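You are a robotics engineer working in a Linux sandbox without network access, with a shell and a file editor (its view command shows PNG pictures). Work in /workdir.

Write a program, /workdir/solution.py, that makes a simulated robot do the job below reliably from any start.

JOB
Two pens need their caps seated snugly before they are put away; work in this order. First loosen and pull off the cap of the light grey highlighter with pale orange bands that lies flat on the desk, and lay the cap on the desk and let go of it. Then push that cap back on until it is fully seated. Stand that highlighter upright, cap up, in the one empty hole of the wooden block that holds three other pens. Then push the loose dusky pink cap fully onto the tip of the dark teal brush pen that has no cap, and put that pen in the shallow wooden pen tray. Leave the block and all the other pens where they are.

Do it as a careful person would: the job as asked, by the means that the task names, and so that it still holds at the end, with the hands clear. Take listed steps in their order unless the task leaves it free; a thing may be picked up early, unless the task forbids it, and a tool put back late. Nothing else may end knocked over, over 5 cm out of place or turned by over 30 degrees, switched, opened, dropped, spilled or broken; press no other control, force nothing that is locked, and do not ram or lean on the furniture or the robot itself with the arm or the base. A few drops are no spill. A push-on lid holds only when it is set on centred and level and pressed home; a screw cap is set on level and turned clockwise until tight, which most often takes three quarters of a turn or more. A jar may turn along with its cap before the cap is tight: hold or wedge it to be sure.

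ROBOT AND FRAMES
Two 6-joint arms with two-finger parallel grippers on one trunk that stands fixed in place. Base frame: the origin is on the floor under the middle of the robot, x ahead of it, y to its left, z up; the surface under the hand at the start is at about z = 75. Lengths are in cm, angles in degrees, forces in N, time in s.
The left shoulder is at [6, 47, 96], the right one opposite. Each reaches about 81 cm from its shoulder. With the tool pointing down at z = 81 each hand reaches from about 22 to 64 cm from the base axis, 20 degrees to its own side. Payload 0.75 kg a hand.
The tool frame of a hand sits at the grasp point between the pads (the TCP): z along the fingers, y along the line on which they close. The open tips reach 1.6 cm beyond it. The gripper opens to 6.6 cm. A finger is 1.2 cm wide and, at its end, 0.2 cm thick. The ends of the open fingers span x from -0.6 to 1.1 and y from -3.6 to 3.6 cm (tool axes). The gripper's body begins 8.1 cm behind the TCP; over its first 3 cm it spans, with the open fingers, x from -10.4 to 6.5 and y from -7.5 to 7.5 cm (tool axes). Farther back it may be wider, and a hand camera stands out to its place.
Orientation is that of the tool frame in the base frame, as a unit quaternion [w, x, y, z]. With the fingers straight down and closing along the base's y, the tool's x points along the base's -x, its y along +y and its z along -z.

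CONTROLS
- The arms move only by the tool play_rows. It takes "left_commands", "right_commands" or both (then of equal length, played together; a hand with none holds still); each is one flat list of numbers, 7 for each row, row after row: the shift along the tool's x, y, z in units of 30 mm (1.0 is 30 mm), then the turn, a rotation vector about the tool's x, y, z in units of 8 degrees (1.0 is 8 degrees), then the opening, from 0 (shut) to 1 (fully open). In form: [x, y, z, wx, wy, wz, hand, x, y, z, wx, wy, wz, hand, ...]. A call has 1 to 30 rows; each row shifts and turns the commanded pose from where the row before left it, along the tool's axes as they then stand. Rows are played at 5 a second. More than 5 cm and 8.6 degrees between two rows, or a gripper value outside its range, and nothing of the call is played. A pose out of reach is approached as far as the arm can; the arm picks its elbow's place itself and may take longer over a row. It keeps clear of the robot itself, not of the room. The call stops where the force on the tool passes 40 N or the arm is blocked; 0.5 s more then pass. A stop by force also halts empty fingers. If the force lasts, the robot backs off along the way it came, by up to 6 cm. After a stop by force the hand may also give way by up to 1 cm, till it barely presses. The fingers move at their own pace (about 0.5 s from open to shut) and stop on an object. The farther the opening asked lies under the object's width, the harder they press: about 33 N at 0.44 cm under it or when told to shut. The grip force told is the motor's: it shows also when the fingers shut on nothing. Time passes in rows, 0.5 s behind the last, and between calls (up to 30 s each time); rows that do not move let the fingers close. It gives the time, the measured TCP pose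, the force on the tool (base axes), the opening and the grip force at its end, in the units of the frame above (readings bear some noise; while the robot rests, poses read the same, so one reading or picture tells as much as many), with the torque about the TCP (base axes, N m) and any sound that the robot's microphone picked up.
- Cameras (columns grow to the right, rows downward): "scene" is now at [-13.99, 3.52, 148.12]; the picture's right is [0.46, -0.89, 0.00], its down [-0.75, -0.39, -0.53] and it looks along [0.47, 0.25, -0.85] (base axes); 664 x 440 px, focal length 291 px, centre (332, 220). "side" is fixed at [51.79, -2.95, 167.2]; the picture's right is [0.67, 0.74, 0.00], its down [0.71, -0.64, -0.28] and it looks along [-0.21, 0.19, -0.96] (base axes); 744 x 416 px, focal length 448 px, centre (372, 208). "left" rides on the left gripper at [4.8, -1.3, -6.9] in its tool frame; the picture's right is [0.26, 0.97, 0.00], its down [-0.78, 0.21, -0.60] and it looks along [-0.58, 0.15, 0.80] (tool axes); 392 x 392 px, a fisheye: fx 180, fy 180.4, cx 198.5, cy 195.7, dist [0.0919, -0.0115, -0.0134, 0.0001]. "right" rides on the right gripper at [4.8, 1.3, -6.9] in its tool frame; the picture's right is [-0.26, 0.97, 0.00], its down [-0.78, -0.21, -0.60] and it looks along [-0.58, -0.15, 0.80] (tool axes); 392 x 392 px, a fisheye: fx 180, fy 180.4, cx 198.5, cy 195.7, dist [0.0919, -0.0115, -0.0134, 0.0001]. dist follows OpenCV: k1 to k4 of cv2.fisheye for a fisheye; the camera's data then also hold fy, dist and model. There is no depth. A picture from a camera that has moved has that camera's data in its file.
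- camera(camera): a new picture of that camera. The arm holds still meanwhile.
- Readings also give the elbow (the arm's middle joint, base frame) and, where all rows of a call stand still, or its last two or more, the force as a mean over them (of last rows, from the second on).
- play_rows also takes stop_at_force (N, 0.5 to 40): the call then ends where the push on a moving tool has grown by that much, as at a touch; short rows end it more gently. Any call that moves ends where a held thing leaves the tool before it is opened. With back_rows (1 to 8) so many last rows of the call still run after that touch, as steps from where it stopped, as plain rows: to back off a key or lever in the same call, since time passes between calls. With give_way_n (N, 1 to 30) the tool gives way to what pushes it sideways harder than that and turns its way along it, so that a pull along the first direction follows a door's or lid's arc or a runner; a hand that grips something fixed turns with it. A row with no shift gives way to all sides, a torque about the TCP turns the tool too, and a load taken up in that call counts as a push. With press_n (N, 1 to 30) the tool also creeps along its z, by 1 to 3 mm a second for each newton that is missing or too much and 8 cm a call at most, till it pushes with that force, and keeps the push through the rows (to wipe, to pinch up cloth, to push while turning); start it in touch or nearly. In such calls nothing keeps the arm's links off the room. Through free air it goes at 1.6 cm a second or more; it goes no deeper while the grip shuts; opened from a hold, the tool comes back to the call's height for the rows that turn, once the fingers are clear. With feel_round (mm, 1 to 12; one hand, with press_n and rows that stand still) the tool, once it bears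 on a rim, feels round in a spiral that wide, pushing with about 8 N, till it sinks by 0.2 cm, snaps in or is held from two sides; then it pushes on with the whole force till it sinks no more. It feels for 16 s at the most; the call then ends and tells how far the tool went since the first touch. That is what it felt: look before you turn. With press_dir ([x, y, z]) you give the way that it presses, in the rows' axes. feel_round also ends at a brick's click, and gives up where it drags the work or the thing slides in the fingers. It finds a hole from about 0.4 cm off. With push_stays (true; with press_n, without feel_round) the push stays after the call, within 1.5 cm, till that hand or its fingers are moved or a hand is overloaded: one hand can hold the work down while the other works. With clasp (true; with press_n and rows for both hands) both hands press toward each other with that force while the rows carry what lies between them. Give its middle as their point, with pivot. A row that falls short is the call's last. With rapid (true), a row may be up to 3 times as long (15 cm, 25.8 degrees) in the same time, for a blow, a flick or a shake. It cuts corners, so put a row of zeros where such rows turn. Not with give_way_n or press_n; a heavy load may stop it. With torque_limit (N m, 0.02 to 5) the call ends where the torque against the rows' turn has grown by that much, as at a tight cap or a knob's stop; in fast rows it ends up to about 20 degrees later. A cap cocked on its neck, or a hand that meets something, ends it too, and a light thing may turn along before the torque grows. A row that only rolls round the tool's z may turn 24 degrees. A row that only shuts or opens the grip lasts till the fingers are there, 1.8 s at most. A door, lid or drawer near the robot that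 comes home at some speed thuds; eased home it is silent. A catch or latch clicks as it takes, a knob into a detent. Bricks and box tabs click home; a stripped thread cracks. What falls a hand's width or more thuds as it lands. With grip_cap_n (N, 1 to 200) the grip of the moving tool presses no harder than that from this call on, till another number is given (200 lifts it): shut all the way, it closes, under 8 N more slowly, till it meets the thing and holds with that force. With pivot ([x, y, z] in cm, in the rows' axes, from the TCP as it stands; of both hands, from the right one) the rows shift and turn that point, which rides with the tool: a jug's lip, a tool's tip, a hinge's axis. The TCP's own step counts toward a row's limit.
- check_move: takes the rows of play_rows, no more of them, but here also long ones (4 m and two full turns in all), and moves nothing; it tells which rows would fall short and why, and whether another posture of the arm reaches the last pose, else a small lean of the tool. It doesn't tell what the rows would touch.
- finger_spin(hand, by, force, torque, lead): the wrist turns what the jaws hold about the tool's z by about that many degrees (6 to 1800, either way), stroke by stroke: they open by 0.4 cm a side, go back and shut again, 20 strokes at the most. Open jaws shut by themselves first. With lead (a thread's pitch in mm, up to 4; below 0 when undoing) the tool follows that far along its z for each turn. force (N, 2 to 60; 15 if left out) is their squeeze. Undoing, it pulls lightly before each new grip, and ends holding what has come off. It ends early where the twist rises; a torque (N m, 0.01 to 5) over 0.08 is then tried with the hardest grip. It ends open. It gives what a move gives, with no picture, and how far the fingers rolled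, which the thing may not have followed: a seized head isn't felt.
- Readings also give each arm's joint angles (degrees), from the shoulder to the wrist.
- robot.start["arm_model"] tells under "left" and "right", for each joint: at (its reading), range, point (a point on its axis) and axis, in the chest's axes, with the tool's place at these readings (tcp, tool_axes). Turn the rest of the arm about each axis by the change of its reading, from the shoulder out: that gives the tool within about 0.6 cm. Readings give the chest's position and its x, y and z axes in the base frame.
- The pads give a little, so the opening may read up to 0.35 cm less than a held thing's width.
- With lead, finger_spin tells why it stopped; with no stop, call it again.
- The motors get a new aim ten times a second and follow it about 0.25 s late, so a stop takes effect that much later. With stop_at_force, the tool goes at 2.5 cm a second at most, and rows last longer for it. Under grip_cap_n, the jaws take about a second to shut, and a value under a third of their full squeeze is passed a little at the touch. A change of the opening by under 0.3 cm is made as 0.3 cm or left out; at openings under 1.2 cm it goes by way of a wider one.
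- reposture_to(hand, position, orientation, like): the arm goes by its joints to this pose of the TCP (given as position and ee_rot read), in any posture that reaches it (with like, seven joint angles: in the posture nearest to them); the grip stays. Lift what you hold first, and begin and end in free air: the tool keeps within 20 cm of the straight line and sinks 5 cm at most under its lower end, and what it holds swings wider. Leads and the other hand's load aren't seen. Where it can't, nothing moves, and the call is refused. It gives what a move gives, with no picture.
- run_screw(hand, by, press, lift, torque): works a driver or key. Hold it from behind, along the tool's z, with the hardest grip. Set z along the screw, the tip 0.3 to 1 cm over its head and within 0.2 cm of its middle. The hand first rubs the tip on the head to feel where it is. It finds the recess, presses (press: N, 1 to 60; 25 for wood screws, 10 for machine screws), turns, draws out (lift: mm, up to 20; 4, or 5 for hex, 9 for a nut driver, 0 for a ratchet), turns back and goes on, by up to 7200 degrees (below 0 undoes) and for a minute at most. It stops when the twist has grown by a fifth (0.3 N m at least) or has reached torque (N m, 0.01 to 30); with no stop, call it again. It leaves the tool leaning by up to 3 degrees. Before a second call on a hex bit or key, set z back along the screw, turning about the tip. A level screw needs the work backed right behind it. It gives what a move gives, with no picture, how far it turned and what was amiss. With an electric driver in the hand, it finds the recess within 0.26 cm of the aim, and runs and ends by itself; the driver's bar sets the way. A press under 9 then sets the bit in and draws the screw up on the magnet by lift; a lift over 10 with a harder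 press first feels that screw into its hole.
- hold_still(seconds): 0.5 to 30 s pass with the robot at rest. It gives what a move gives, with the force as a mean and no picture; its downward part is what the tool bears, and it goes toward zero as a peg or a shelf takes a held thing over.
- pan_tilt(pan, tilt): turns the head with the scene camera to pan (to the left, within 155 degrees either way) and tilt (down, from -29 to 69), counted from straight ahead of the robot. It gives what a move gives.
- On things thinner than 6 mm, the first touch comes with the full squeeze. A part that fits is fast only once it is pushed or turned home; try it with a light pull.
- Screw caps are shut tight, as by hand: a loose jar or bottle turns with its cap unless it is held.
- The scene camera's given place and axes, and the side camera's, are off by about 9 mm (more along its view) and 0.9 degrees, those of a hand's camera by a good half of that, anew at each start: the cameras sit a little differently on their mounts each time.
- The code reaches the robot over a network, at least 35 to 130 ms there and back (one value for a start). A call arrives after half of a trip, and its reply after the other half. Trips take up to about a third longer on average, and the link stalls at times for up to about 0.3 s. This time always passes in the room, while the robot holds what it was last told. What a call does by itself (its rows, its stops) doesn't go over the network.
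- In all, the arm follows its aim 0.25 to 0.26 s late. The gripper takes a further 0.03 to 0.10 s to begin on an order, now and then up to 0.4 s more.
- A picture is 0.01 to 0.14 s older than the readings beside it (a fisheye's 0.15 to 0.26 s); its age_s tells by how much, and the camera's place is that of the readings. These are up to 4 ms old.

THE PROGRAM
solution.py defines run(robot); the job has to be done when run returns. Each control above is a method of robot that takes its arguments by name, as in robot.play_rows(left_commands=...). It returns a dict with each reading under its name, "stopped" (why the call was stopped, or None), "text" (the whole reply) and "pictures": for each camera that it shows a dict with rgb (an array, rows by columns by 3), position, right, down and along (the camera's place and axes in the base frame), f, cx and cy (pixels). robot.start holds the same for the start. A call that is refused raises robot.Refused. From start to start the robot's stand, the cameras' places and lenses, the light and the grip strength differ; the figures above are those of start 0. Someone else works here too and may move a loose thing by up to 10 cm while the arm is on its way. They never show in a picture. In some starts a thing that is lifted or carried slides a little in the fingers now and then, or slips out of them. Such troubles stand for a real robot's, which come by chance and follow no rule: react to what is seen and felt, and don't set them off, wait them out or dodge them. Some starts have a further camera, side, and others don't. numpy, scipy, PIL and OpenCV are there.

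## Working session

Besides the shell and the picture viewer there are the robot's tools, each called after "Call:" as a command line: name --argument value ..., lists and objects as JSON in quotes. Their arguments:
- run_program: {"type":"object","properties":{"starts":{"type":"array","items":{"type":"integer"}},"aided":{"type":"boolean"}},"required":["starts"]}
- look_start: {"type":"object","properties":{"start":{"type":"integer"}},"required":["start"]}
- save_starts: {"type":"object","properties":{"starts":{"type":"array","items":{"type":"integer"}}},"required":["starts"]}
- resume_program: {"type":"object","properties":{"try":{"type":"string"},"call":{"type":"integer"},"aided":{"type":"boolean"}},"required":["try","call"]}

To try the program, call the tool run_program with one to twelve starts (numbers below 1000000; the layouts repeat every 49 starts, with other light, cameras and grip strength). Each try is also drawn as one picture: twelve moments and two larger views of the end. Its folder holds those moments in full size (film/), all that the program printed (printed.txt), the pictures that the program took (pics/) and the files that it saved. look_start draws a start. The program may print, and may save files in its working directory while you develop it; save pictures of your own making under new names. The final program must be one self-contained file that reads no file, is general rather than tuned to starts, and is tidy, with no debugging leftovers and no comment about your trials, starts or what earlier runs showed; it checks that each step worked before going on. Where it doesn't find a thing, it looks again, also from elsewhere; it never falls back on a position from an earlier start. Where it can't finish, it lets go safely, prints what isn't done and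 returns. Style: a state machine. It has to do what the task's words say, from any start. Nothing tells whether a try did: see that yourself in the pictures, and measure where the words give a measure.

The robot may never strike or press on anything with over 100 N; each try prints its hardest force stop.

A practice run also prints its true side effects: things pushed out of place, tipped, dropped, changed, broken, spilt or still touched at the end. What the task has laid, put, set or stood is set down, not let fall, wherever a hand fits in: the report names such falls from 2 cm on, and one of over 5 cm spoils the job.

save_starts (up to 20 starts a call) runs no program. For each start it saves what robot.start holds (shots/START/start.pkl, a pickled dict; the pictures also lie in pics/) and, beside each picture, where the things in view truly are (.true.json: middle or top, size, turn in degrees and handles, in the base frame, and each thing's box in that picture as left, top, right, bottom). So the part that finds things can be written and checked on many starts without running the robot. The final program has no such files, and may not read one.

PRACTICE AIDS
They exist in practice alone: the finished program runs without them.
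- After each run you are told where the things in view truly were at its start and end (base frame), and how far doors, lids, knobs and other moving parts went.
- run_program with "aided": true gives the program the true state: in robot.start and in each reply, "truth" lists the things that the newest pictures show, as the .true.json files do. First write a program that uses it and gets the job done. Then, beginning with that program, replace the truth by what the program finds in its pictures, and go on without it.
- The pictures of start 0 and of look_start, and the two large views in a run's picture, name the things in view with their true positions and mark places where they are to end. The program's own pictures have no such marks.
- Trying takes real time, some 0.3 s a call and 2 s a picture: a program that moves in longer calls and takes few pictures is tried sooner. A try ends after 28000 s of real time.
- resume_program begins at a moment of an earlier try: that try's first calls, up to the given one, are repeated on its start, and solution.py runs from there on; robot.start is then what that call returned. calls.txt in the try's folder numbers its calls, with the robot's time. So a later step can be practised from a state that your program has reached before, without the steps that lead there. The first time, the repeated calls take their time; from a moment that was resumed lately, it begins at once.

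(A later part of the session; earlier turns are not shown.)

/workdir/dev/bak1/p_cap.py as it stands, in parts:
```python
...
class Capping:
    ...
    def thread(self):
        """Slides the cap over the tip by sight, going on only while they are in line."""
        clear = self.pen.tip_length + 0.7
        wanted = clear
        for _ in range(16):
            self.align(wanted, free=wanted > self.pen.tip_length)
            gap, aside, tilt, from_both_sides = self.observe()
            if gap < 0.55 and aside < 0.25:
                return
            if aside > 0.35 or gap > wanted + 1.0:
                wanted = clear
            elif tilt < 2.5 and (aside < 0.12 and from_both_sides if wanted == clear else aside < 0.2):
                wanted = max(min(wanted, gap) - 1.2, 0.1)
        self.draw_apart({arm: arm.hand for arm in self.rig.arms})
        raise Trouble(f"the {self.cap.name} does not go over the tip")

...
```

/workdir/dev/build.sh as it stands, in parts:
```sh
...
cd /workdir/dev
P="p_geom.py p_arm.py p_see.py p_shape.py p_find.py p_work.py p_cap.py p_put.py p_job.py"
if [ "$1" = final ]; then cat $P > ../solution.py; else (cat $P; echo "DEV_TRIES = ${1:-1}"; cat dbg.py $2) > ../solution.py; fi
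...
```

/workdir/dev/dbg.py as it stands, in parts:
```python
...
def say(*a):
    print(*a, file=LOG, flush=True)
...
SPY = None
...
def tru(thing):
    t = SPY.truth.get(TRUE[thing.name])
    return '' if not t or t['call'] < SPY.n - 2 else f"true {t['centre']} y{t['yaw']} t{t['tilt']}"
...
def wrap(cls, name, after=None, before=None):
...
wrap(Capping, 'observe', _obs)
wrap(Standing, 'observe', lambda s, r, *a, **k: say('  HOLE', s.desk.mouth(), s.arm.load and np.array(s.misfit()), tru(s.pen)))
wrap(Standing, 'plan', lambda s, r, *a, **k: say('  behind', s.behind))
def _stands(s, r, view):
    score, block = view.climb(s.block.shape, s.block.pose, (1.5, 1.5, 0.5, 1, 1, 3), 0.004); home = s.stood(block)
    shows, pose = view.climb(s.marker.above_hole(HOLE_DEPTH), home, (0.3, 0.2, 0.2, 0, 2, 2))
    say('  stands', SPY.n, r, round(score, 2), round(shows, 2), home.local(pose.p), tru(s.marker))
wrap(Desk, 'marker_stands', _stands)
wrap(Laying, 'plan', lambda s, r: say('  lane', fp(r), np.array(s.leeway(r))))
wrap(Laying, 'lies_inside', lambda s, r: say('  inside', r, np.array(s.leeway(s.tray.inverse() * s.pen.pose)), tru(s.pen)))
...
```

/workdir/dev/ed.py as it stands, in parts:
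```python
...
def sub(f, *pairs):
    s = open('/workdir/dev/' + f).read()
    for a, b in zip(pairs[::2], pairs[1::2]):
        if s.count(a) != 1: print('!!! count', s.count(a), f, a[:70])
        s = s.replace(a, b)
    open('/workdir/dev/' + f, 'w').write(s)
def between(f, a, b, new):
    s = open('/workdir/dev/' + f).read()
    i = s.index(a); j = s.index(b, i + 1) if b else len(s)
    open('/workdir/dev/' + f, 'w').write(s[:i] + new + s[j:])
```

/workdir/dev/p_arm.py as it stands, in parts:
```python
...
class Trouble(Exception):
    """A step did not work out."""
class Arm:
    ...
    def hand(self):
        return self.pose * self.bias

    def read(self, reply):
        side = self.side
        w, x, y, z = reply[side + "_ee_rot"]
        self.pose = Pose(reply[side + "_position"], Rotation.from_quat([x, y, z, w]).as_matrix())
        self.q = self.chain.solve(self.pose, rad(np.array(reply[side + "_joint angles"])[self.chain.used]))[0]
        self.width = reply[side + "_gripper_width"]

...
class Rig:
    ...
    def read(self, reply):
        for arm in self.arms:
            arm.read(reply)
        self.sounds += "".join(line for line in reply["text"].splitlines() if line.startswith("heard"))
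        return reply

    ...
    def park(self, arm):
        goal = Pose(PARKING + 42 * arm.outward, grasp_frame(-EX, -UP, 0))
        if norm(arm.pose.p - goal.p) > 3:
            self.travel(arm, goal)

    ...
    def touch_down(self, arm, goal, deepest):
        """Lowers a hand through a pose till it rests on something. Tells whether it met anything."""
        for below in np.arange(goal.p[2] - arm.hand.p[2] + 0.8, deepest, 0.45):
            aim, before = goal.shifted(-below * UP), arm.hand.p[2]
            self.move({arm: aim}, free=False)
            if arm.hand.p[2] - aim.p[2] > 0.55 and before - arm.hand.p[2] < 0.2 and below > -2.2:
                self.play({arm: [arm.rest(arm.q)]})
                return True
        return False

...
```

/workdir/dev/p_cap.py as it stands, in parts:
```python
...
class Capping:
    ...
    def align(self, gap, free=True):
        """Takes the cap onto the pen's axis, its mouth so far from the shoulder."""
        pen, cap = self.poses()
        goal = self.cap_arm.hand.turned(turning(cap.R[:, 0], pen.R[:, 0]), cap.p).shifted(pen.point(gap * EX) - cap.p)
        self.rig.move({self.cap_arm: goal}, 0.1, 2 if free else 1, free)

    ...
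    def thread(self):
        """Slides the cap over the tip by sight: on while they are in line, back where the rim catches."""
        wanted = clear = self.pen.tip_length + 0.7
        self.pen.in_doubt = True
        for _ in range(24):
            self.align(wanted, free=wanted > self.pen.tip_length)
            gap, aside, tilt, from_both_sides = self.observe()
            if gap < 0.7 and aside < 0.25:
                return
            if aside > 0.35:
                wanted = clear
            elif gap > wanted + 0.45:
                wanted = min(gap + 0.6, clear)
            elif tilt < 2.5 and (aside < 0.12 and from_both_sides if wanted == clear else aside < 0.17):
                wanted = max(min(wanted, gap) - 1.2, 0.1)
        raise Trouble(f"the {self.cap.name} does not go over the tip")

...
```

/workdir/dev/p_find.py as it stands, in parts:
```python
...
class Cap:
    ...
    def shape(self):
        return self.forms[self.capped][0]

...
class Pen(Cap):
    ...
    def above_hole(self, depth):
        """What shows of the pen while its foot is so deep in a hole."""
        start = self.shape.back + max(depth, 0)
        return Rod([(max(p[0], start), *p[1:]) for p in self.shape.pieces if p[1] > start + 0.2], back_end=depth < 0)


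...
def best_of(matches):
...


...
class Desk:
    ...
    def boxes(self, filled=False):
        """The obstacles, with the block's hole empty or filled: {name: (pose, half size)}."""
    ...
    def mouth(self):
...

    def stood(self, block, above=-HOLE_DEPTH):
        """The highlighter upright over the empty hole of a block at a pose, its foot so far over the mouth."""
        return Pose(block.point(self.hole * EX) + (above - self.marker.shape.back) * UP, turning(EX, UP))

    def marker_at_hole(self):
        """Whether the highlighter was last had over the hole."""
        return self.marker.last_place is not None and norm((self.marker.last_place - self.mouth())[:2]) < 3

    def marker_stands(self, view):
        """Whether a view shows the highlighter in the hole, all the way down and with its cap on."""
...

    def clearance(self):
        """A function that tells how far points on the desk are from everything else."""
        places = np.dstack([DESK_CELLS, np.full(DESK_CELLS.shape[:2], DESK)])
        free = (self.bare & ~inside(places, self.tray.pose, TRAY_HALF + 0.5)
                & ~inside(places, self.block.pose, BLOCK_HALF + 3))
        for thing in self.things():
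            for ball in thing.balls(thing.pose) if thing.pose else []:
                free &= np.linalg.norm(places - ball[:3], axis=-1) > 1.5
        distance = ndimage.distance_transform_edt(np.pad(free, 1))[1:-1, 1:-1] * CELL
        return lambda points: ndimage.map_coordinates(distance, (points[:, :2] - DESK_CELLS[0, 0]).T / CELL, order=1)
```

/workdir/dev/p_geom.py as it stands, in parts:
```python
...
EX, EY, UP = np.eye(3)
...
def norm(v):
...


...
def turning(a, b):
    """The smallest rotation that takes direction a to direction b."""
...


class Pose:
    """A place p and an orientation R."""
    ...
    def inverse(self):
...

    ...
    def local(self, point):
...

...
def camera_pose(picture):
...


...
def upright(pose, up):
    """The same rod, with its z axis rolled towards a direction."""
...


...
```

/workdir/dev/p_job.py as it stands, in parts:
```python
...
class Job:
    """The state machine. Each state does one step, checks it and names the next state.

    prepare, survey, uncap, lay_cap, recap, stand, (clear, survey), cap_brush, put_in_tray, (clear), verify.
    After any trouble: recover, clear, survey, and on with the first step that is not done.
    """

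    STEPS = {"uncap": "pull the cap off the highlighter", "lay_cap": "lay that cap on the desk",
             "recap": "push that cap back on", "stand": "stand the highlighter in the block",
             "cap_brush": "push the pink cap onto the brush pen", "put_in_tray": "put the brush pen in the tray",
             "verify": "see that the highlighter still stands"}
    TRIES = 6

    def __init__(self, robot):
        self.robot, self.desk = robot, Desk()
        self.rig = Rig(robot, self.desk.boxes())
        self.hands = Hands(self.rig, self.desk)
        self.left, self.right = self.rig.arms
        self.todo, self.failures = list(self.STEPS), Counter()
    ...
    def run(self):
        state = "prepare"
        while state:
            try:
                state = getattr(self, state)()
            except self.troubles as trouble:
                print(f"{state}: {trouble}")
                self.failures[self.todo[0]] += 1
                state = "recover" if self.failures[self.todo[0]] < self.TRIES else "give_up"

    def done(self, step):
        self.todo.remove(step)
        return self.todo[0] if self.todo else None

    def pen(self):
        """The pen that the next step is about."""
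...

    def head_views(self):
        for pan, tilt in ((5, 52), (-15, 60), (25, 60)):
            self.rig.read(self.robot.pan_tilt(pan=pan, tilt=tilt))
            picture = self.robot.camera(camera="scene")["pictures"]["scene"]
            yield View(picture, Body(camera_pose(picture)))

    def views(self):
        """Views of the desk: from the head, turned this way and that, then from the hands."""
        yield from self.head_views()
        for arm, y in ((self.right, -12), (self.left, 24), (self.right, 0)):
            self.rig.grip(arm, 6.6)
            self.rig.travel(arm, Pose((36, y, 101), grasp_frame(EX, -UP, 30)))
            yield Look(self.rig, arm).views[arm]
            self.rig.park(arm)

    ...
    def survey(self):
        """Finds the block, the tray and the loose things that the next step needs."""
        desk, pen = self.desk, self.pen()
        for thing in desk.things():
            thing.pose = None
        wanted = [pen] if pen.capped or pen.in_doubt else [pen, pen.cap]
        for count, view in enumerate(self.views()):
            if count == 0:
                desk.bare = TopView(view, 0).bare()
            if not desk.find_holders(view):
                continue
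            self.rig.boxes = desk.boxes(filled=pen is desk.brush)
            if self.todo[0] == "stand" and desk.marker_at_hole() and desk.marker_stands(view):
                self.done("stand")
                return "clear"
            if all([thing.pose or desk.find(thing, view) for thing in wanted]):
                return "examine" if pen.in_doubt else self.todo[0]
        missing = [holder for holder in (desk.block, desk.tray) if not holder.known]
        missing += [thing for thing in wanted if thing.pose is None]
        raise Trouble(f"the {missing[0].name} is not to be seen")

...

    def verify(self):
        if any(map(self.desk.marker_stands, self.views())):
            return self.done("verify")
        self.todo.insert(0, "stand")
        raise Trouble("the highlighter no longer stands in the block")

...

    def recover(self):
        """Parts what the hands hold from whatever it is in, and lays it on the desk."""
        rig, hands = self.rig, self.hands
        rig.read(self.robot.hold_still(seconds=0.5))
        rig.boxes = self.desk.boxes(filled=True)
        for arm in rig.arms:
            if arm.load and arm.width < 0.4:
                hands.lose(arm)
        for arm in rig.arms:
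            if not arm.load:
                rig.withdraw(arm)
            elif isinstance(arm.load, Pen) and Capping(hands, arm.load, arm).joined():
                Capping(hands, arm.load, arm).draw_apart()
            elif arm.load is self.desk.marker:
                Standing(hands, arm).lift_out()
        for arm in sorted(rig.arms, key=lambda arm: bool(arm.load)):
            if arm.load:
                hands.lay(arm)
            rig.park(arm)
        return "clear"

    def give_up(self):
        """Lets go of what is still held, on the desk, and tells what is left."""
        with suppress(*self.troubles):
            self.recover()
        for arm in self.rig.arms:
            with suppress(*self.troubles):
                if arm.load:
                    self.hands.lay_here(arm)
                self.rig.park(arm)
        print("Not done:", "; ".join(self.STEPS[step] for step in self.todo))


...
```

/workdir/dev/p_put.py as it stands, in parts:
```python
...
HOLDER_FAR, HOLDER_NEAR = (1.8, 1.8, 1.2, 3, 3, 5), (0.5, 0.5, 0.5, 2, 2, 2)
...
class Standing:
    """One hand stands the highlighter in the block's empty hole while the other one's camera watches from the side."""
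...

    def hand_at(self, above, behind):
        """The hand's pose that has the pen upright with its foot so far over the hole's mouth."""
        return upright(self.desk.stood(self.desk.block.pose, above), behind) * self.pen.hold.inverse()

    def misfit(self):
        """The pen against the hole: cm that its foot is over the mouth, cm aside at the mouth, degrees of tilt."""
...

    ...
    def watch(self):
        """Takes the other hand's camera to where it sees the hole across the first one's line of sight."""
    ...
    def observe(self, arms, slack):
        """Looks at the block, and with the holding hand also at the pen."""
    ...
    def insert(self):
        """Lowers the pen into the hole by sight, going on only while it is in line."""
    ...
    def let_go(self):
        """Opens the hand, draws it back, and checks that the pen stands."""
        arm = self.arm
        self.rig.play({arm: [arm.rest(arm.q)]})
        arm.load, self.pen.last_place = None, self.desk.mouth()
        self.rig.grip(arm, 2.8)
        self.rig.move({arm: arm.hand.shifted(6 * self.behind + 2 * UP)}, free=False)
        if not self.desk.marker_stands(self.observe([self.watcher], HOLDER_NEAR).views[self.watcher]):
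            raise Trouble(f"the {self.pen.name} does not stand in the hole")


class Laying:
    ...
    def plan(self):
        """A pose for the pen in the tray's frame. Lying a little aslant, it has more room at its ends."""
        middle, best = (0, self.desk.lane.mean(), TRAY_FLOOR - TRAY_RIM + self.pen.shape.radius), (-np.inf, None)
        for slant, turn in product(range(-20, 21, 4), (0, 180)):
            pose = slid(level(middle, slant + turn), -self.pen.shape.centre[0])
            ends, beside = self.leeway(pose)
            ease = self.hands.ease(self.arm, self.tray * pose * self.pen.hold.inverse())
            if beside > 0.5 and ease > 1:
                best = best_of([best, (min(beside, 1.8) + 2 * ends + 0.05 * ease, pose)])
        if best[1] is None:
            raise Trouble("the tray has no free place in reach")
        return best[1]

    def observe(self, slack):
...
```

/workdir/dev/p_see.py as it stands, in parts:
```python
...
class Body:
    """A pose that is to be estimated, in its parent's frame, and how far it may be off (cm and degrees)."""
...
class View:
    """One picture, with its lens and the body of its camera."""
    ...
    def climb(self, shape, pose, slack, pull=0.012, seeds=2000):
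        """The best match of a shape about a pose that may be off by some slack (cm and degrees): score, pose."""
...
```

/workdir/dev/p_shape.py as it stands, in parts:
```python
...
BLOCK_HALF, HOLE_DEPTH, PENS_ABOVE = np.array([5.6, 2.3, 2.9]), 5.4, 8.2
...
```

```bash
cd /workdir/runs; for d in 018_start11 018_start6 018_start7; do echo "#### $d"; grep -E '^==|TROUBLE|stands|inside|lane|  block|  tray|  find|!!|Trace|Error' $d/log.txt | cut -c1-190; done
```

```text
#### 018_start11
== prepare call 0 t 0.0 cpu 0
== survey call 4 t 10.7 cpu 1
  block ('[53.52  1.22 80.8 ] hd 87.8 el 0.0', np.float64(-3.9), 0.65)
  tray (array([ 2.75, 12.  ]), '[33.97 20.01 76.6 ] hd -179.9 el 0.0', 0.65)
  find highlighter True [ 56.23 -10.08  75.55] hd -1.0 el 0.0 0.66 true [54.2, -8.0, 75.6] y-90.0 t90
== uncap call 6 t 12.1 cpu 6
  !! 54 play_rows None ['heard: pop']
== lay_cap call 58 t 124.5 cpu 9
== recap call 69 t 148.1 cpu 9
  !! 173 play_rows None ['heard: snap']
== stand call 180 t 279.0 cpu 20
  stands 243 True 0.46 0.6 [ 0.23  0.16 -0.11] true [52.2, -0.8, 81.6] y-41.0 t0
== clear call 243 t 411.6 cpu 30
== survey call 246 t 429.1 cpu 30
  find brush pen True [56.15 16.61 75.5 ] hd -179.5 el 0.0 0.48 true [54.0, 18.0, 75.5] y-90.0 t90
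  find pink cap True [36.62  0.23 75.64] hd 179.6 el -0.0 0.72 
== cap_brush call 248 t 430.2 cpu 31
  !! 322 play_rows None ['heard: snap']
== put_in_tray call 329 t 582.8 cpu 39
  lane [-4.52  6.41 -0.46] hd -168.0 el 0.0 [0.58 2.03]
  inside True [0.05 1.75] true [33.0, 13.2, 76.1] y102.0 t90
== clear call 351 t 633.7 cpu 41
== verify call 353 t 644.9 cpu 41
  stands 355 False 0.52 0.38 [ 0.14 -0.25 -0.05] true [52.2, -0.8, 81.6] y-41.0 t0
  stands 357 False 0.5 0.4 [ 0.14 -0.31 -0.06] true [52.2, -0.8, 81.6] y-41.0 t0
  stands 359 False 0.53 0.4 [ 0.39 -0.27 -0.12] true [52.2, -0.8, 81.6] y-41.0 t0
  stands 363 False 0.52 0.36 [0.06 0.08 0.01] true [52.2, -0.8, 81.6] y-41.0 t0
  stands 369 False 0.53 0.35 [ 0.01 -0.05 -0.  ] true [52.2, -0.8, 81.6] y-41.0 t0
  stands 374 False 0.53 0.3 [ 0.04  0.08 -0.  ] true [52.2, -0.8, 81.6] y-41.0 t0
  TROUBLE 376 the highlighter no longer stands in the block
== recover call 376 t 724.8 cpu 46
== clear call 377 t 725.9 cpu 46
== survey call 377 t 725.9 cpu 46
  stands 379 False 0.49 0.35 [ 0.23 -0.25 -0.11] true [52.2, -0.8, 81.6] y-41.0 t0
  find highlighter True [62.91 -0.06 75.55] hd 0.3 el -0.0 0.34 true [52.2, -0.8, 81.6] y-41.0 t0
== stand call 379 t 727.3 cpu 47
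  TROUBLE 379 the highlighter is out of reach
== recover call 379 t 727.3 cpu 47
== clear call 380 t 730.0 cpu 47
== survey call 380 t 730.0 cpu 47
  stands 382 False 0.49 0.36 [ 0.22 -0.27 -0.12] true [52.2, -0.8, 81.6] y-41.0 t0
  find highlighter True [34.63 12.28 75.55] hd 9.7 el -0.0 0.33 true [52.2, -0.8, 81.6] y-41.0 t0
== stand call 382 t 731.1 cpu 49
  find highlighter True [29.98 12.77 75.55] hd 11.1 el 0.0 0.33 true [52.2, -0.8, 81.6] y-41.0 t0
  TROUBLE 386 the highlighter does not lie where it was seen
== give_up call 386 t 743.4 cpu 50
== recover call 386 t 743.4 cpu 50
#### 018_start6
== prepare call 0 t 0.0 cpu 0
== survey call 4 t 10.0 cpu 1
  block ('[51.02  7.81 80.8 ] hd 89.6 el 0.0', np.float64(-3.9), 0.7)
  tray (array([-12.  ,  -2.25]), '[32.55 25.98 76.6 ] hd -0.9 el -0.0', 0.58)
  find highlighter True [53.9  -3.2  75.55] hd -1.7 el 0.0 0.67 true [54.2, -3.0, 75.6] y-90.0 t90
== uncap call 6 t 11.4 cpu 6
  !! 54 play_rows None ['heard: pop']
== lay_cap call 58 t 114.7 cpu 9
== recap call 78 t 170.3 cpu 10
  !! 126 play_rows None ['heard: snap']
== stand call 133 t 256.4 cpu 13
  stands 189 True 0.5 0.55 [ 0.3   0.04 -0.06] true [52.0, 4.1, 81.6] y-4.0 t0
== clear call 189 t 371.8 cpu 23
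== survey call 192 t 389.7 cpu 23
  find brush pen True [54.08 22.77 75.5 ] hd 179.7 el -0.0 0.71 true [54.1, 23.0, 75.5] y-90.0 t90
  find pink cap True [34.97  7.06 75.64] hd 179.4 el 0.0 0.78 
== cap_brush call 194 t 390.7 cpu 24
  !! 256 play_rows None ['heard: snap']
== put_in_tray call 263 t 529.1 cpu 30
  lane [-4.45 -8.4  -0.46] hd -164.0 el 0.0 [0.7  1.64]
  inside True [0.58 1.38] true [33.7, 18.8, 76.1] y-74.0 t90
== clear call 284 t 583.0 cpu 32
== verify call 285 t 588.7 cpu 32
  stands 287 False 0.49 0.34 [-0.03  0.07  0.  ] true [52.0, 4.1, 81.6] y-4.0 t0
  stands 289 False 0.55 0.32 [-0.05  0.    0.02] true [52.0, 4.1, 81.6] y-4.0 t0
  stands 291 False 0.54 0.38 [ 0.12 -0.01 -0.04] true [52.0, 4.1, 81.6] y-4.0 t0
  stands 295 False 0.5 0.29 [ 0.05 -0.04 -0.11] true [52.0, 4.1, 81.6] y-4.0 t0
  stands 301 False 0.52 0.37 [ 0.23 -0.27  0.19] true [52.0, 4.1, 81.6] y-4.0 t0
  stands 306 False 0.53 0.25 [ 0.03 -0.05 -0.04] true [52.0, 4.1, 81.6] y-4.0 t0
  TROUBLE 308 the highlighter no longer stands in the block
== recover call 308 t 668.1 cpu 38
== clear call 309 t 669.2 cpu 38
== survey call 309 t 669.2 cpu 38
  stands 311 False 0.55 0.34 [ 0.   -0.01 -0.01] true [52.0, 4.1, 81.6] y-4.0 t0
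  find highlighter True [34.91 19.57 75.55] hd 13.7 el -0.0 0.38 true [52.0, 4.1, 81.6] y-4.0 t0
== stand call 311 t 670.5 cpu 40
  find highlighter False False False true [52.0, 4.1, 81.6] y-4.0 t0
  TROUBLE 314 the highlighter does not lie where it was seen
== recover call 314 t 679.1 cpu 41
== clear call 317 t 688.0 cpu 41
== survey call 317 t 688.0 cpu 41
  stands 319 False 0.53 0.34 [ 0.01 -0.02 -0.01] true [52.0, 4.1, 81.6] y-4.0 t0
  find highlighter True [60.01  7.37 75.55] hd 5.1 el 0.0 0.35 true [52.0, 4.1, 81.6] y-4.0 t0
== stand call 319 t 689.0 cpu 42
  TROUBLE 319 the highlighter is out of reach
== give_up call 319 t 689.0 cpu 42
== recover call 319 t 689.0 cpu 42
#### 018_start7
== prepare call 0 t 0.0 cpu 0
== survey call 4 t 11.0 cpu 1
  block ('[52.17 -2.7  80.8 ] hd -88.6 el 0.0', np.float64(3.9), 0.78)
  tray (array([-12.  ,  -2.25]), '[33.61 15.08 76.6 ] hd -0.6 el -0.0', 0.61)
  find highlighter True [ 55.27 -13.95  75.55] hd -1.1 el -0.0 0.65 true [54.2, -13.0, 75.6] y-90.0 t90
== uncap call 6 t 12.4 cpu 6
  !! 53 play_rows None ['heard: pop']
== lay_cap call 57 t 119.4 cpu 9
== recap call 74 t 168.7 cpu 9
  !! 124 play_rows None ['heard: snap']
== stand call 131 t 256.4 cpu 14
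  stands 193 True 0.51 0.61 [ 0.29  0.2  -0.01] true [51.9, -5.8, 81.6] y-7.0 t0
== clear call 193 t 383.1 cpu 25
== survey call 196 t 400.4 cpu 25
  find brush pen True [55.07 12.09 75.5 ] hd -179.7 el 0.0 0.55 true [54.0, 13.0, 75.5] y-90.0 t90
  find pink cap True [36.07 -3.83 75.64] hd 179.0 el -0.0 0.74 
== cap_brush call 198 t 401.5 cpu 26
  !! 282 play_rows None ['heard: snap']
== put_in_tray call 289 t 559.6 cpu 35
  lane [-4.45 -8.4  -0.46] hd -164.0 el 0.0 [0.7  1.64]
  inside True [0.58 1.67] true [33.6, 9.1, 76.1] y-74.0 t90
== clear call 311 t 616.9 cpu 37
== verify call 312 t 623.0 cpu 37
  stands 314 False 0.59 0.29 [ 0.21 -0.12 -0.09] true [51.9, -5.8, 81.6] y-7.0 t0
  stands 316 False 0.55 0.35 [-0.03 -0.12  0.03] true [51.9, -5.8, 81.6] y-7.0 t0
  stands 318 False 0.55 0.35 [-0.11  0.16  0.  ] true [51.9, -5.8, 81.6] y-7.0 t0
  stands 322 True 0.55 0.4 [-0.03  0.23  0.06] true [51.9, -5.8, 81.6] y-7.0 t0
```

```bash
cd /workdir/runs/018_start11; sed -n '/== recap/,/== stand/p' log.txt | grep -E 'MISFIT|!!|pinch|meeting' | cut -c1-150; sed -n '/== put_in_tray/,/== clear/p' log.txt | cut -c1-170
```

```text
  pinch highlighter's cap left 19.3 hold at 2.10 y 0.00 deep -0.00 lean 28.0 yaw 0.0 roll 0
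  meeting [ 36. -14.  84.] hd 90.0 el 0.0 ups [ 0.5  -0.    0.87] [-0.87  0.    0.5 ]
  MISFIT [5.67 0.83 1.89 0.  ] true gap 5.88
  MISFIT [3.18 0.5  2.65 1.  ] true gap 3.3
  MISFIT [3.15 0.24 1.76 1.  ] true gap 3.28
  MISFIT [3.07 0.17 0.94 1.  ] true gap 3.18
  MISFIT [3.19 0.35 0.59 1.  ] true gap 3.2
  MISFIT [3.09 0.07 0.52 1.  ] true gap 3.18
  MISFIT [2.17 0.25 0.15 1.  ] true gap 2.1
  MISFIT [2.17 0.28 0.89 1.  ] true gap 2.2
  MISFIT [2.01 0.33 0.49 1.  ] true gap 2.01
  MISFIT [1.99 0.22 0.64 1.  ] true gap 1.88
  MISFIT [2.02 0.2  1.31 1.  ] true gap 1.89
  MISFIT [1.94 0.14 0.6  1.  ] true gap 1.79
  MISFIT [1.93 0.32 2.15 1.  ] true gap 1.81
  MISFIT [2.02 0.41 0.67 1.  ] true gap 2.0
  MISFIT [3.1  0.23 1.54 1.  ] true gap 2.99
  MISFIT [3.09 0.16 0.4  1.  ] true gap 3.0
  MISFIT [3.07 0.16 0.62 1.  ] true gap 2.99
  MISFIT [3.05 0.01 0.45 1.  ] true gap 2.98
  MISFIT [1.94 0.21 0.89 1.  ] true gap 1.78
  MISFIT [1.92 0.24 0.48 1.  ] true gap 1.88
  MISFIT [1.88 0.19 0.61 1.  ] true gap 1.69
  MISFIT [1.77 0.05 1.39 1.  ] true gap 1.68
  MISFIT [0.72 0.16 0.68 1.  ] true gap 0.59
  MISFIT [0.22 0.1  1.6  1.  ] true gap 0.09
  !! 173 play_rows None ['heard: snap']
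  MISFIT [0.08 0.13 1.33 1.  ] true gap -0.02
== put_in_tray call 329 t 582.8 cpu 39
   travel 331 r to [ 29.65 -42.    98.85] err [-0.04  0.18 -0.54] margin 49 [ 11. -20. 123.   1.  77.  12.]
  lane [-4.52  6.41 -0.46] hd -168.0 el 0.0 [0.58 2.03]
   travel 333 l to [35.63 12.96 81.18] err [ 0.09 -0.02  0.07] margin 35 [  55.   28.   99.  -15.   50. -103.]
   look 334 [0.4, 0.67]
      l w 0.88 bias [0.48 0.8  0.01] [-0.59  0.2   0.39] hold at -2.58 y -0.02 deep 0.36 lean 12.8 yaw 0.8 true [33.1, 12.4, 80.8] y102.0 t88
   move 336 l err [ 0.01  0.07 -0.01] 0.4deg at [35.7  13.36 79.48]
   look 337 [0.42, 0.68]
      l w 0.88 bias [0.52 0.87 0.11] [-0.23 -0.04  0.53] hold at -2.57 y -0.02 deep 0.43 lean 11.1 yaw 0.5 true [32.5, 13.5, 78.9] y103.0 t87
   move 338 l err [0.03 0.   0.06] 0.3deg at [35.69 13.31 78.43]
   look 339 [0.44, 0.67]
      l w 0.88 bias [0.53 0.88 0.12] [-0.1   0.01  0.6 ] hold at -2.58 y -0.02 deep 0.46 lean 11.1 yaw 0.4 true [32.4, 13.5, 78.0] y102.0 t88
   move 340 l err [0.12 0.02 0.06] 0.3deg at [35.77 13.33 78.16]
   move 341 l err [-0.05  0.15 -0.17] 0.4deg at [35.6  13.46 77.19]
   move 342 l err [ 0.08 -0.02 -0.12] 0.3deg at [35.73 13.29 76.78]
   move 343 l err [-0.06  0.02 -0.04] 0.3deg at [35.59 13.34 76.42]
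   move 344 l err [ 0.08 -0.08  0.39] 0.5deg at [35.74 13.23 76.4 ]
   move 345 l err [ 0.52 -0.36  0.87] 1.4deg at [36.18 12.95 76.43]
   move 348 l err [ 0.17 -0.22  0.35] 0.4deg at [36.43 12.74 80.  ]
   move 350 l err [ 0.22 -0.21  0.42] 0.6deg at [36.63 12.52 83.43]
   look 351 [0.47]
      l w 5.47 bias [0.45 0.86 0.07] [-0.12  0.31  0.5 ]
  inside True [0.05 1.75] true [33.0, 13.2, 76.1] y102.0 t90
== clear call 351 t 633.7 cpu 41
```

```bash
cd /workdir/runs/018_start11; sed -n '/== recap/,/== stand/p' log.txt | sed -n '/meeting/,$p' | head -90 | cut -c1-150 | sed 's/ true \[.*//'
```

```text
  meeting [ 36. -14.  84.] hd 90.0 el 0.0 ups [ 0.5  -0.    0.87] [-0.87  0.    0.5 ]
   travel 87 r to [ 36.05 -17.45  84.05] err [-0.03 -0.07  0.05] margin 40 [ 26.  30.  98.  40.  71. 102.]
   travel 88 l to [35.85 -6.87 84.06] err [ 0.14  0.31 -0.28] margin 23 [  72.   42.   93. -103.   38. -127.]
   look 90 [0.77, 0.74, 0.6]
      r w 0.95 bias [-0.14 -0.18  0.12] [ 0.5  -0.74 -0.9 ] hold at -3.45 y -0.01 deep 0.06 lean 27.3 yaw 0.9
      l w 1.0 bias [-0.15 -0.17  0.12] [-0.1   0.46  0.18] hold at 1.96 y 0.04 deep 0.12 lean 27.1 yaw 0.1
  MISFIT [5.67 0.83 1.89 0.  ] true gap 5.88
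   move 92 l err [-0.12  0.02  0.06] 0.3deg at [35.3  -9.1  84.12]
   look 94 [0.77, 0.72, 0.58, 0.41]
      r w 0.95 bias [-0.16 -0.07  0.06] [ 0.1  -0.96  0.38] hold at -3.45 y -0.02 deep 0.09 lean 27.7 yaw 0.8
      l w 1.0 bias [-0.15 -0.12  0.  ] [-0.01 -0.61  0.56] hold at 1.96 y 0.03 deep 0.07 lean 27.1 yaw 0.2
  MISFIT [3.18 0.5  2.65 1.  ] true gap 3.3
   move 96 l err [0.18 0.12 0.06] 0.6deg at [35.88 -9.04 83.9 ]
   look 98 [0.77, 0.75, 0.55, 0.46]
      r w 0.95 bias [-0.15 -0.08  0.05] [ 0.05 -1.01  0.52] hold at -3.46 y -0.03 deep 0.12 lean 28.0 yaw 0.8
      l w 1.0 bias [-0.15 -0.12  0.01] [-0.02 -0.78  0.64] hold at 1.95 y 0.03 deep 0.06 lean 28.0 yaw 0.3
  MISFIT [3.15 0.24 1.76 1.  ] true gap 3.28
   move 100 l err [ 0.11 -0.   -0.05] 0.5deg at [35.82 -9.15 83.77]
   look 102 [0.77, 0.75, 0.54, 0.46]
      r w 0.95 bias [-0.15 -0.1   0.05] [ 0.14 -0.95  0.28] hold at -3.46 y -0.03 deep 0.12 lean 28.0 yaw 0.8
      l w 1.0 bias [-0.16 -0.12  0.02] [-0.03 -0.56  0.57] hold at 1.95 y 0.03 deep 0.02 lean 29.0 yaw 0.3
  MISFIT [3.07 0.17 0.94 1.  ] true gap 3.18
   move 104 l err [-0.03  0.11 -0.36] 0.7deg at [35.67 -9.06 83.47]
   look 106 [0.77, 0.71, 0.53, 0.46]
      r w 0.95 bias [-0.17 -0.07  0.04] [ 0.17 -0.68  0.06] hold at -3.46 y -0.03 deep 0.15 lean 28.3 yaw 0.7
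      l w 1.0 bias [-0.17 -0.11 -0.01] [ 0.05 -0.29  0.3 ] hold at 1.94 y 0.04 deep 0.01 lean 29.7 yaw 0.3
  MISFIT [3.19 0.35 0.59 1.  ] true gap 3.2
   move 108 l err [0.03 0.06 0.06] 0.1deg at [35.7  -9.12 83.88]
   look 110 [0.77, 0.74, 0.52, 0.45]
      r w 0.95 bias [-0.16 -0.08  0.04] [ 0.22 -0.85 -0.03] hold at -3.46 y -0.04 deep 0.15 lean 28.3 yaw 0.7
      l w 1.0 bias [-0.17 -0.12  0.01] [-0.04 -0.23  0.44] hold at 1.94 y 0.04 deep -0.00 lean 30.2 yaw 0.3
  MISFIT [3.09 0.07 0.52 1.  ] true gap 3.18
   move 111 l err [ 0.01  0.19 -0.25] 0.4deg at [ 35.69 -10.18  83.61]
   look 113 [0.76, 0.71, 0.51, 0.47]
      r w 0.95 bias [-0.21 -0.03 -0.01] [ 0.52 -0.43 -0.59] hold at -3.47 y -0.04 deep 0.18 lean 28.6 yaw 0.7
      l w 1.0 bias [-0.2  -0.09 -0.08] [0.16 0.54 0.14] hold at 1.94 y 0.04 deep 0.01 lean 31.3 yaw 0.3
  MISFIT [2.17 0.25 0.15 1.  ] true gap 2.1
   move 114 l err [-0.06  0.33 -0.3 ] 0.5deg at [ 35.57 -10.1   83.59]
   look 116 [0.73, 0.69, 0.54, 0.5]
      r w 0.95 bias [-0.19 -0.04 -0.01] [ 0.39 -0.45 -0.38] hold at -3.47 y -0.05 deep 0.19 lean 28.7 yaw 0.7
      l w 1.0 bias [-0.18 -0.08 -0.05] [0.11 0.27 0.16] hold at 1.93 y 0.04 deep -0.01 lean 31.0 yaw 0.2
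  MISFIT [2.17 0.28 0.89 1.  ] true gap 2.2
   move 117 l err [ 0.1   0.08 -0.28] 0.4deg at [ 35.74 -10.35  83.55]
   look 119 [0.76, 0.68, 0.51, 0.5]
      r w 0.95 bias [-0.23 -0.01 -0.03] [ 0.61 -0.36 -0.7 ] hold at -3.47 y -0.05 deep 0.19 lean 28.7 yaw 0.6
      l w 1.0 bias [-0.2  -0.08 -0.11] [0.2  0.73 0.12] hold at 1.94 y 0.04 deep 0.03 lean 31.3 yaw 0.0
  MISFIT [2.01 0.33 0.49 1.  ] true gap 2.01
   move 120 l err [0.   0.19 0.21] 0.4deg at [ 35.62 -10.29  84.1 ]
   look 122 [0.76, 0.63, 0.52, 0.44]
      r w 0.95 bias [-0.21 -0.01 -0.04] [ 0.78 -0.19 -1.02] hold at -3.47 y -0.05 deep 0.22 lean 29.0 yaw 0.6
      l w 1.0 bias [-0.19 -0.07 -0.1 ] [0.25 1.09 0.01] hold at 1.94 y 0.04 deep 0.02 lean 31.2 yaw -0.1
  MISFIT [1.99 0.22 0.64 1.  ] true gap 1.88
   move 123 l err [-0.1   0.14 -0.11] 0.3deg at [ 35.46 -10.31  83.79]
   look 125 [0.76, 0.64, 0.53, 0.49]
      r w 0.95 bias [-0.21 -0.   -0.05] [ 0.71 -0.25 -0.95] hold at -3.47 y -0.05 deep 0.21 lean 28.9 yaw 0.7
      l w 1.0 bias [-0.19 -0.05 -0.11] [0.19 1.01 0.07] hold at 1.93 y 0.05 deep 0.03 lean 31.9 yaw -0.2
  MISFIT [2.02 0.2  1.31 1.  ] true gap 1.89
   move 126 l err [-0.11  0.08 -0.13] 0.1deg at [ 35.49 -10.38  83.79]
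   look 128 [0.76, 0.65, 0.52, 0.47]
      r w 0.95 bias [-0.21 -0.   -0.05] [ 0.75 -0.09 -1.07] hold at -3.47 y -0.05 deep 0.23 lean 29.1 yaw 0.6
      l w 1.0 bias [-0.2  -0.05 -0.11] [ 0.25  1.14 -0.08] hold at 1.94 y 0.06 deep 0.03 lean 31.5 yaw -0.3
  MISFIT [1.94 0.14 0.6  1.  ] true gap 1.79
   move 129 l err [ 0.34  0.62 -0.5 ] 1.0deg at [ 35.97 -11.05  83.43]
   look 131 [0.73, 0.66, 0.54, 0.51]
      r w 0.95 bias [-0.22 -0.   -0.05] [ 0.75 -0.19 -1.02] hold at -3.47 y -0.05 deep 0.22 lean 28.9 yaw 0.6
      l w 1.0 bias [-0.2  -0.06 -0.11] [0.23 1.1  0.01] hold at 1.94 y 0.06 deep 0.05 lean 31.7 yaw -0.5
  MISFIT [1.93 0.32 2.15 1.  ] true gap 1.81
   move 133 l err [-0.13  0.03 -0.12] 0.3deg at [ 35.86 -10.4   83.57]
   look 135 [0.76, 0.64, 0.51, 0.48]
      r w 0.95 bias [-0.22  0.   -0.04] [ 0.74 -0.17 -0.77] hold at -3.47 y -0.05 deep 0.20 lean 28.7 yaw 0.7
      l w 1.0 bias [-0.2  -0.06 -0.11] [0.35 0.88 0.03] hold at 1.94 y 0.07 deep 0.07 lean 31.7 yaw -0.8
  MISFIT [2.02 0.41 0.67 1.  ] true gap 2.0
   move 137 l err [ 0.07  0.12 -0.25] 0.3deg at [35.73 -9.24 83.69]
   look 139 [0.77, 0.68, 0.53, 0.45]
      r w 0.95 bias [-0.2  -0.01 -0.02] [ 0.44 -0.36 -0.25] hold at -3.47 y -0.05 deep 0.20 lean 28.7 yaw 0.8
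      l w 1.0 bias [-0.18 -0.08 -0.09] [0.27 0.24 0.14] hold at 1.94 y 0.06 deep 0.07 lean 31.6 yaw -0.9
  MISFIT [3.1  0.23 1.54 1.  ] true gap 2.99
   move 141 l err [-0.    0.05 -0.14] 0.3deg at [35.68 -9.25 83.72]
   look 143 [0.77, 0.66, 0.51, 0.46]
      r w 0.95 bias [-0.21 -0.   -0.01] [ 0.43 -0.25 -0.25] hold at -3.47 y -0.05 deep 0.19 lean 28.7 yaw 0.7
      l w 1.0 bias [-0.17 -0.09 -0.1 ] [0.34 0.26 0.02] hold at 1.94 y 0.07 deep 0.06 lean 31.1 yaw -1.2
  MISFIT [3.09 0.16 0.4  1.  ] true gap 3.0
   move 145 l err [ 0.06  0.03 -0.12] 0.4deg at [35.77 -9.26 83.77]
   look 147 [0.77, 0.67, 0.51, 0.45]
      r w 0.95 bias [-0.21  0.   -0.02] [ 0.48 -0.27 -0.4 ] hold at -3.47 y -0.05 deep 0.21 lean 29.0 yaw 0.7
      l w 1.0 bias [-0.18 -0.08 -0.11] [0.3  0.44 0.05] hold at 1.94 y 0.07 deep 0.09 lean 30.8 yaw -1.4
  MISFIT [3.07 0.16 0.62 1.  ] true gap 2.99
   move 148 l err [0.   0.04 0.06] 0.3deg at [35.64 -9.24 83.94]
   look 150 [0.77, 0.68, 0.52, 0.45]
      r w 0.95 bias [-0.2  -0.02 -0.01] [ 0.31 -0.35 -0.1 ] hold at -3.47 y -0.04 deep 0.19 lean 28.8 yaw 0.7
```

```bash
cd /workdir/dev; cat > an9.py <<'EOF'
import pickle, sys, numpy as np
np.set_printoptions(precision=2, suppress=True, linewidth=220)
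R=pickle.load(open(f'/workdir/runs/{sys.argv[1]}/rec.pkl','rb')); a,b=int(sys.argv[2]),int(sys.argv[3])
D=np.degrees
for r in R:
    if a<=r['n']<=b and r['path'] and r['side'][0]==sys.argv[4]:
        p,free=r['path']; 
        print(r['n'], int(free), 'want', D(p[-1]-p[0]), 'err', D(r['q1']-p[-1]), 'band1', D(r['band'][:,1]), 'b2', D(r['band'][:,2]))
EOF
python an9.py 018_start11 88 170 l
```

```text
88 1 want [  3.6   -7.1   27.68 -84.93  -4.39  12.25] err [-0.15  0.02 -0.07  1.75 -0.1  -1.72] band1 [-2.03  1.3 ] b2 [-0.08  0.57]
91 1 want [ 2.34  3.56 -7.86  8.09  2.3  -6.64] err [-0.23  0.33  0.19  1.29 -0.25 -1.63] band1 [-1.58  1.53] b2 [-0.08  0.57]
92 1 want [ 0.23 -0.33 -0.19 -1.29  0.25  1.63] err [ 0.15 -0.14 -0.02  0.66  0.13 -0.74] band1 [-1.72  1.26] b2 [-0.2   0.57]
95 1 want [-1.07  0.21  1.22 -5.99 -1.83  6.04] err [ 0.06  0.15  0.37  0.71 -0.15 -0.57] band1 [-1.64  1.26] b2 [-0.19  0.57]
96 1 want [-0.06 -0.15 -0.37 -0.71  0.15  0.57] err [-0.13 -0.07 -0.27  1.22  0.08 -1.31] band1 [-1.61  1.18] b2 [-0.19  0.35]
99 1 want [-0.2  -0.24  1.27 -3.87 -0.88  3.88] err [ 0.04  0.17 -0.18  0.19 -0.17 -0.34] band1 [-1.58  1.18] b2 [-0.02  0.35]
100 1 want [-0.04 -0.17  0.18 -0.19  0.17  0.35] err [-0.01  0.19 -0.53  1.24  0.11 -1.26] band1 [-1.79  1.19] b2 [-0.02  0.46]
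103 1 want [-0.1  -0.32  0.81 -2.01 -0.46  1.95] err [-0.01 -0.13 -0.22  0.68 -0.25 -0.87] band1 [-2.03  1.18] b2 [-0.02  0.78]
104 1 want [ 0.01  0.13  0.22 -0.68  0.25  0.87] err [-0.07  0.17  0.06  0.46 -0.33 -0.69] band1 [-1.94  1.19] b2 [-0.02  0.91]
107 1 want [-0.07 -0.27 -0.   -0.48 -0.19  0.55] err [ 0.03 -0.43  0.23 -0.5   0.03  0.34] band1 [-1.93  1.09] b2 [-0.02  0.88]
108 1 want [-0.03  0.43 -0.23  0.5  -0.03 -0.34] err [-0.04 -0.15  0.11  0.12 -0.03 -0.14] band1 [-1.67  1.09] b2 [-0.02  0.88]
111 0 want [ 0.37  1.7  -3.36  1.81 -0.22 -1.99] err [-0.05  0.02  0.25  0.32 -0.02 -0.19] band1 [-1.67  1.18] b2 [-0.09  0.88]
114 0 want [ 0.09  0.11 -0.97  1.39 -0.11 -1.69] err [ 0.02 -0.08  0.69 -0.13  0.21  0.21] band1 [-1.73  1.15] b2 [-0.09  0.88]
117 0 want [-0.06  0.09 -0.41 -0.79 -0.24  0.97] err [-0.16  0.23 -0.05  0.11 -0.2  -0.25] band1 [-1.73  1.15] b2 [-0.09  0.88]
120 0 want [ 0.29 -0.06 -0.65  1.54  0.45 -1.26] err [ 0.04 -0.41  0.44  0.08  0.34  0.22] band1 [-1.74  1.14] b2 [-0.09  0.88]
123 0 want [ 0.25  0.56 -0.94  1.6   0.44 -1.58] err [ 0.16 -0.    0.22  0.23  0.38 -0.01] band1 [-1.75  1.14] b2 [-0.09  0.88]
126 0 want [-0.46 -0.23  0.5  -2.44 -1.1   1.99] err [ 0.13  0.04  0.24 -0.17  0.24  0.35] band1 [-1.76  1.13] b2 [-0.09  0.88]
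129 0 want [ 0.42  1.99 -4.68  4.64  0.35 -5.1 ] err [-0.3   0.13  0.67 -0.02  0.54  0.48] band1 [-1.74  1.14] b2 [-0.09  0.88]
132 1 want [-0.75 -1.71  3.75 -6.22 -1.44  6.26] err [ 0.1  -0.09  0.15  0.5   0.04 -0.5 ] band1 [-1.81  1.11] b2 [-0.09  0.88]
133 1 want [-0.1   0.09 -0.15 -0.5  -0.04  0.5 ] err [ 0.17  0.06  0.01  0.49  0.18 -0.11] band1 [-1.69  1.14] b2 [-0.09  0.79]
136 1 want [-0.24 -2.18  3.51 -1.92 -0.27  1.67] err [ 0.02 -0.12  0.58 -0.65  0.16  0.57] band1 [-1.7  1.1] b2 [-0.09  0.79]
137 1 want [-0.02  0.12 -0.58  0.65 -0.16 -0.57] err [-0.1   0.18  0.07  0.04 -0.   -0.05] band1 [-1.55  1.14] b2 [-0.09  0.44]
140 1 want [-0.21 -0.36  1.02 -3.38 -0.43  3.65] err [ 0.    0.15 -0.26 -0.06 -0.04  0.09] band1 [-1.56  1.03] b2 [-0.13  0.44]
141 1 want [-0.   -0.15  0.26  0.06  0.04 -0.09] err [ 0.    0.09 -0.02  0.34 -0.03 -0.43] band1 [-1.64  1.04] b2 [-0.13  0.59]
144 1 want [ 0.1  -0.04 -0.38  1.12  0.22 -0.99] err [ 0.09 -0.09  0.16  0.06 -0.05 -0.16] band1 [-1.69  1.04] b2 [-0.13  0.6 ]
145 1 want [-0.09  0.09 -0.16 -0.06  0.05  0.16] err [-0.02  0.2  -0.2   0.37  0.09 -0.02] band1 [-1.69  1.04] b2 [-0.23  0.6 ]
148 1 want [ 0.34  0.01 -0.32  1.27  0.61 -0.75] err [-0.   -0.1   0.18 -0.3   0.1   0.03] band1 [-1.7   0.92] b2 [-0.11  0.6 ]
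151 0 want [ 0.29  1.65 -3.32  1.84 -0.29 -2.11] err [-0.15 -0.19  0.11 -0.52 -0.14  0.47] band1 [-1.7   0.91] b2 [-0.22  0.6 ]
154 0 want [ 0.33  0.49 -0.95  2.15  0.57 -2.08] err [-0.28 -0.02 -0.01 -0.35 -0.16  0.29] band1 [-1.76  0.88] b2 [-0.22  0.6 ]
157 0 want [ 0.14 -0.03  0.34 -0.95 -0.12  1.03] err [-0.21 -0.08  0.05  0.11 -0.3  -0.1 ] band1 [-1.77  0.88] b2 [-0.22  0.6 ]
160 0 want [ 0.04 -0.3   0.31 -0.14 -0.38 -0.3 ] err [-0.05 -0.01  0.04 -0.36 -0.15  0.41] band1 [-1.77  0.88] b2 [-0.22  0.6 ]
163 0 want [ 0.83  2.18 -4.92  6.04  1.16 -5.98] err [-0.14 -0.01  0.2  -0.09  0.02  0.14] band1 [-1.76  0.88] b2 [-0.22  0.6 ]
166 0 want [ 0.19  0.7  -1.42  0.19 -0.18 -0.17] err [-0.04  0.02  0.09  0.07  0.01  0.07] band1 [-1.84  0.84] b2 [-0.22  0.6 ]
```

```bash
cd /workdir/dev; python - <<'EOF'
from ed import *
between('p_find.py', '    def stood(self, block', '    def clearance(self):', '''    def marker_at_hole(self):
        """Whether the highlighter was last had over the hole."""
        return self.marker.last_place is not None and norm((self.marker.last_place - self.mouth())[:2]) < 3

''')
sub('p_put.py', '''    def hand_at(self, above, behind):
        """The hand's pose that has the pen upright with its foot so far over the hole's mouth."""
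        return upright(self.desk.stood(self.desk.block.pose, above), behind) * self.pen.hold.inverse()
''', '''    def pen_at(self, above):
        """The pen upright, with its foot so far over the hole's mouth."""
        return Pose(self.desk.mouth() + (above - self.pen.shape.back) * UP, turning(EX, UP))

    def hand_at(self, above, behind):
        return upright(self.pen_at(above), behind) * self.pen.hold.inverse()
''', '''        if not self.desk.marker_stands(self.observe([self.watcher], HOLDER_NEAR).views[self.watcher]):
            raise Trouble(f"the {self.pen.name} does not stand in the hole")
''', '''        if not self.stands():
            raise Trouble(f"the {self.pen.name} does not stand in the hole")

    def stands(self):
        """Whether the watching camera shows the pen in the hole, all the way down and with its cap on."""
        view, home = self.observe([self.watcher], HOLDER_NEAR).views[self.watcher], self.pen_at(-HOLE_DEPTH)
        score, pose = view.climb(self.pen.above_hole(HOLE_DEPTH), home, (0.3, 0.2, 0.2, 0, 2, 2))
        return score > 0.4 and norm(pose.p - home.p) < 1.0
''', '''            if beside > 0.5 and ease > 1:
                best = best_of([best, (min(beside, 1.8) + 2 * ends + 0.05 * ease, pose)])''', '''            if beside > 0.5 and ease > 1:
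                best = best_of([best, (min(ends, beside - 0.2) + 0.01 * ease, pose)])''',
 'range(-20, 21, 4)', 'range(-22, 23, 2)')
sub('p_cap.py', '0.1, 2 if free else 1, free)', '0.1, 3, free)', 'for _ in range(24):', 'for _ in range(30):', 'else aside < 0.17)', 'else aside < 0.2)')
sub('p_arm.py', 'if arm.hand.p[2] - aim.p[2] > 0.55 and before - arm.hand.p[2] < 0.2 and below > -2.2:', 'if arm.hand.p[2] - aim.p[2] > 0.35 and before - arm.hand.p[2] < 0.18 and below > -1.8:')
sub('p_job.py', '''    prepare, survey, uncap, lay_cap, recap, stand, (clear, survey), cap_brush, put_in_tray, (clear), verify.
''', '''    prepare, survey, uncap, lay_cap, recap, stand, clear, survey, cap_brush, put_in_tray, clear, inspect, clear.
''', '"verify": "see that', '"inspect": "see that',
'''                self.failures[self.todo[0]] += 1
                state = "recover" if self.failures[self.todo[0]] < self.TRIES else "give_up"
''', '''                self.failures[len(self.todo)] += 1
                state = "recover" if self.failures[len(self.todo)] < self.TRIES else "give_up"
''', '''        return self.todo[0] if self.todo else None
''', '''        return self.todo[0] if self.todo else "clear"
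''', '''            if self.todo[0] == "stand" and desk.marker_at_hole() and desk.marker_stands(view):
                self.done("stand")
                return "clear"
''', '', '''        print("Not done:", "; ".join(self.STEPS[step] for step in self.todo))''', '''        print("Not done:", "; ".join(self.STEPS[step] for step in self.todo) or "take the hands away")''')
between('p_job.py', '    def head_views(self):', '        for arm, y in ((self.right', '''    def views(self):
        """Views of the desk: from the head, turned this way and that, then from the hands."""
        for pan, tilt in ((5, 52), (-15, 60), (25, 60)):
            self.rig.read(self.robot.pan_tilt(pan=pan, tilt=tilt))
            picture = self.robot.camera(camera="scene")["pictures"]["scene"]
            yield View(picture, Body(camera_pose(picture)))
''')
between('p_job.py', '    def verify(self):', '    def recover(self):', '''    def inspect(self):
        """Looks from close by whether the highlighter stands in the block."""
        standing = Standing(self.hands, self.right)
        standing.watch()
        if not standing.stands():
            self.desk.marker.last_place = None
            if "stand" not in self.todo:
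                self.todo.insert(0, "stand")
            raise Trouble("the highlighter does not stand in the block")
        self.done(self.todo[0])
        return "clear"

    def clear(self):
        """Takes the empty hands away from the things and out of the head's sight."""
        self.rig.boxes = self.desk.boxes(filled=True)
        for arm in self.rig.arms:
            self.rig.park(arm)
        if not self.todo:
            return None
        at_hole = self.todo[0] == "inspect" or self.todo[0] == "stand" and self.desk.marker_at_hole()
        return "inspect" if at_hole else "survey"

''')
between('dbg.py', 'def _stands(s, r, view):', "wrap(Laying, 'plan'", '''def _hole(s, look, arms, slack):
    say('  HOLE', s.desk.mouth(), s.arm.load and np.array(s.misfit()), tru(s.pen))
    if len(arms) == 1:
        home = s.pen_at(-HOLE_DEPTH); shows, pose = look.views[s.watcher].climb(s.pen.above_hole(HOLE_DEPTH), home, (0.3, 0.2, 0.2, 0, 2, 2))
        say('  stands', SPY.n, 'held' if s.arm.load else 'free', round(shows, 2), home.local(pose.p))
wrap(Standing, 'observe', _hole)
''')
s=open('dbg.py').read(); s=''.join(l for l in s.splitlines(True) if not l.startswith("wrap(Standing, 'observe', lambda")); open('dbg.py','w').write(s)
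EOF
./build.sh 3; awk 'length>120{print FILENAME": "FNR}' p_*.py
cat > sm.sh <<'EOF'
#!/bin/bash
cd /workdir/runs; for d in $(ls -d $1*); do echo "#### $d"; grep -E "^==|TROUBLE|stands|inside|!!|Trace|Error${2:+|$2}" $d/log.txt | cut -c1-170 | awk '/^==/{printf "%s@%s ", $2, $4; n=1; next} /heard: (pop|snap).\]/{printf "%s ", substr($NF,1,4); n=1; next} {if(n)print ""; n=0; print}'; echo; done
EOF
chmod +x sm.sh; ./sm.sh 018_start7
```

```text
1919 ../solution.py
#### 018_start7
prepare@0 survey@4 uncap@6 pop' lay_cap@57 recap@74 snap stand@131 
  stands 193 True 0.51 0.61 [ 0.29  0.2  -0.01] true [51.9, -5.8, 81.6] y-7.0 t0
clear@193 survey@196 cap_brush@198 snap put_in_tray@289 
  inside True [0.58 1.67] true [33.6, 9.1, 76.1] y-74.0 t90
clear@311 verify@312 
  stands 314 False 0.59 0.29 [ 0.21 -0.12 -0.09] true [51.9, -5.8, 81.6] y-7.0 t0
  stands 316 False 0.55 0.35 [-0.03 -0.12  0.03] true [51.9, -5.8, 81.6] y-7.0 t0
  stands 318 False 0.55 0.35 [-0.11  0.16  0.  ] true [51.9, -5.8, 81.6] y-7.0 t0
  stands 322 True 0.55 0.4 [-0.03  0.23  0.06] true [51.9, -5.8, 81.6] y-7.0 t0
```

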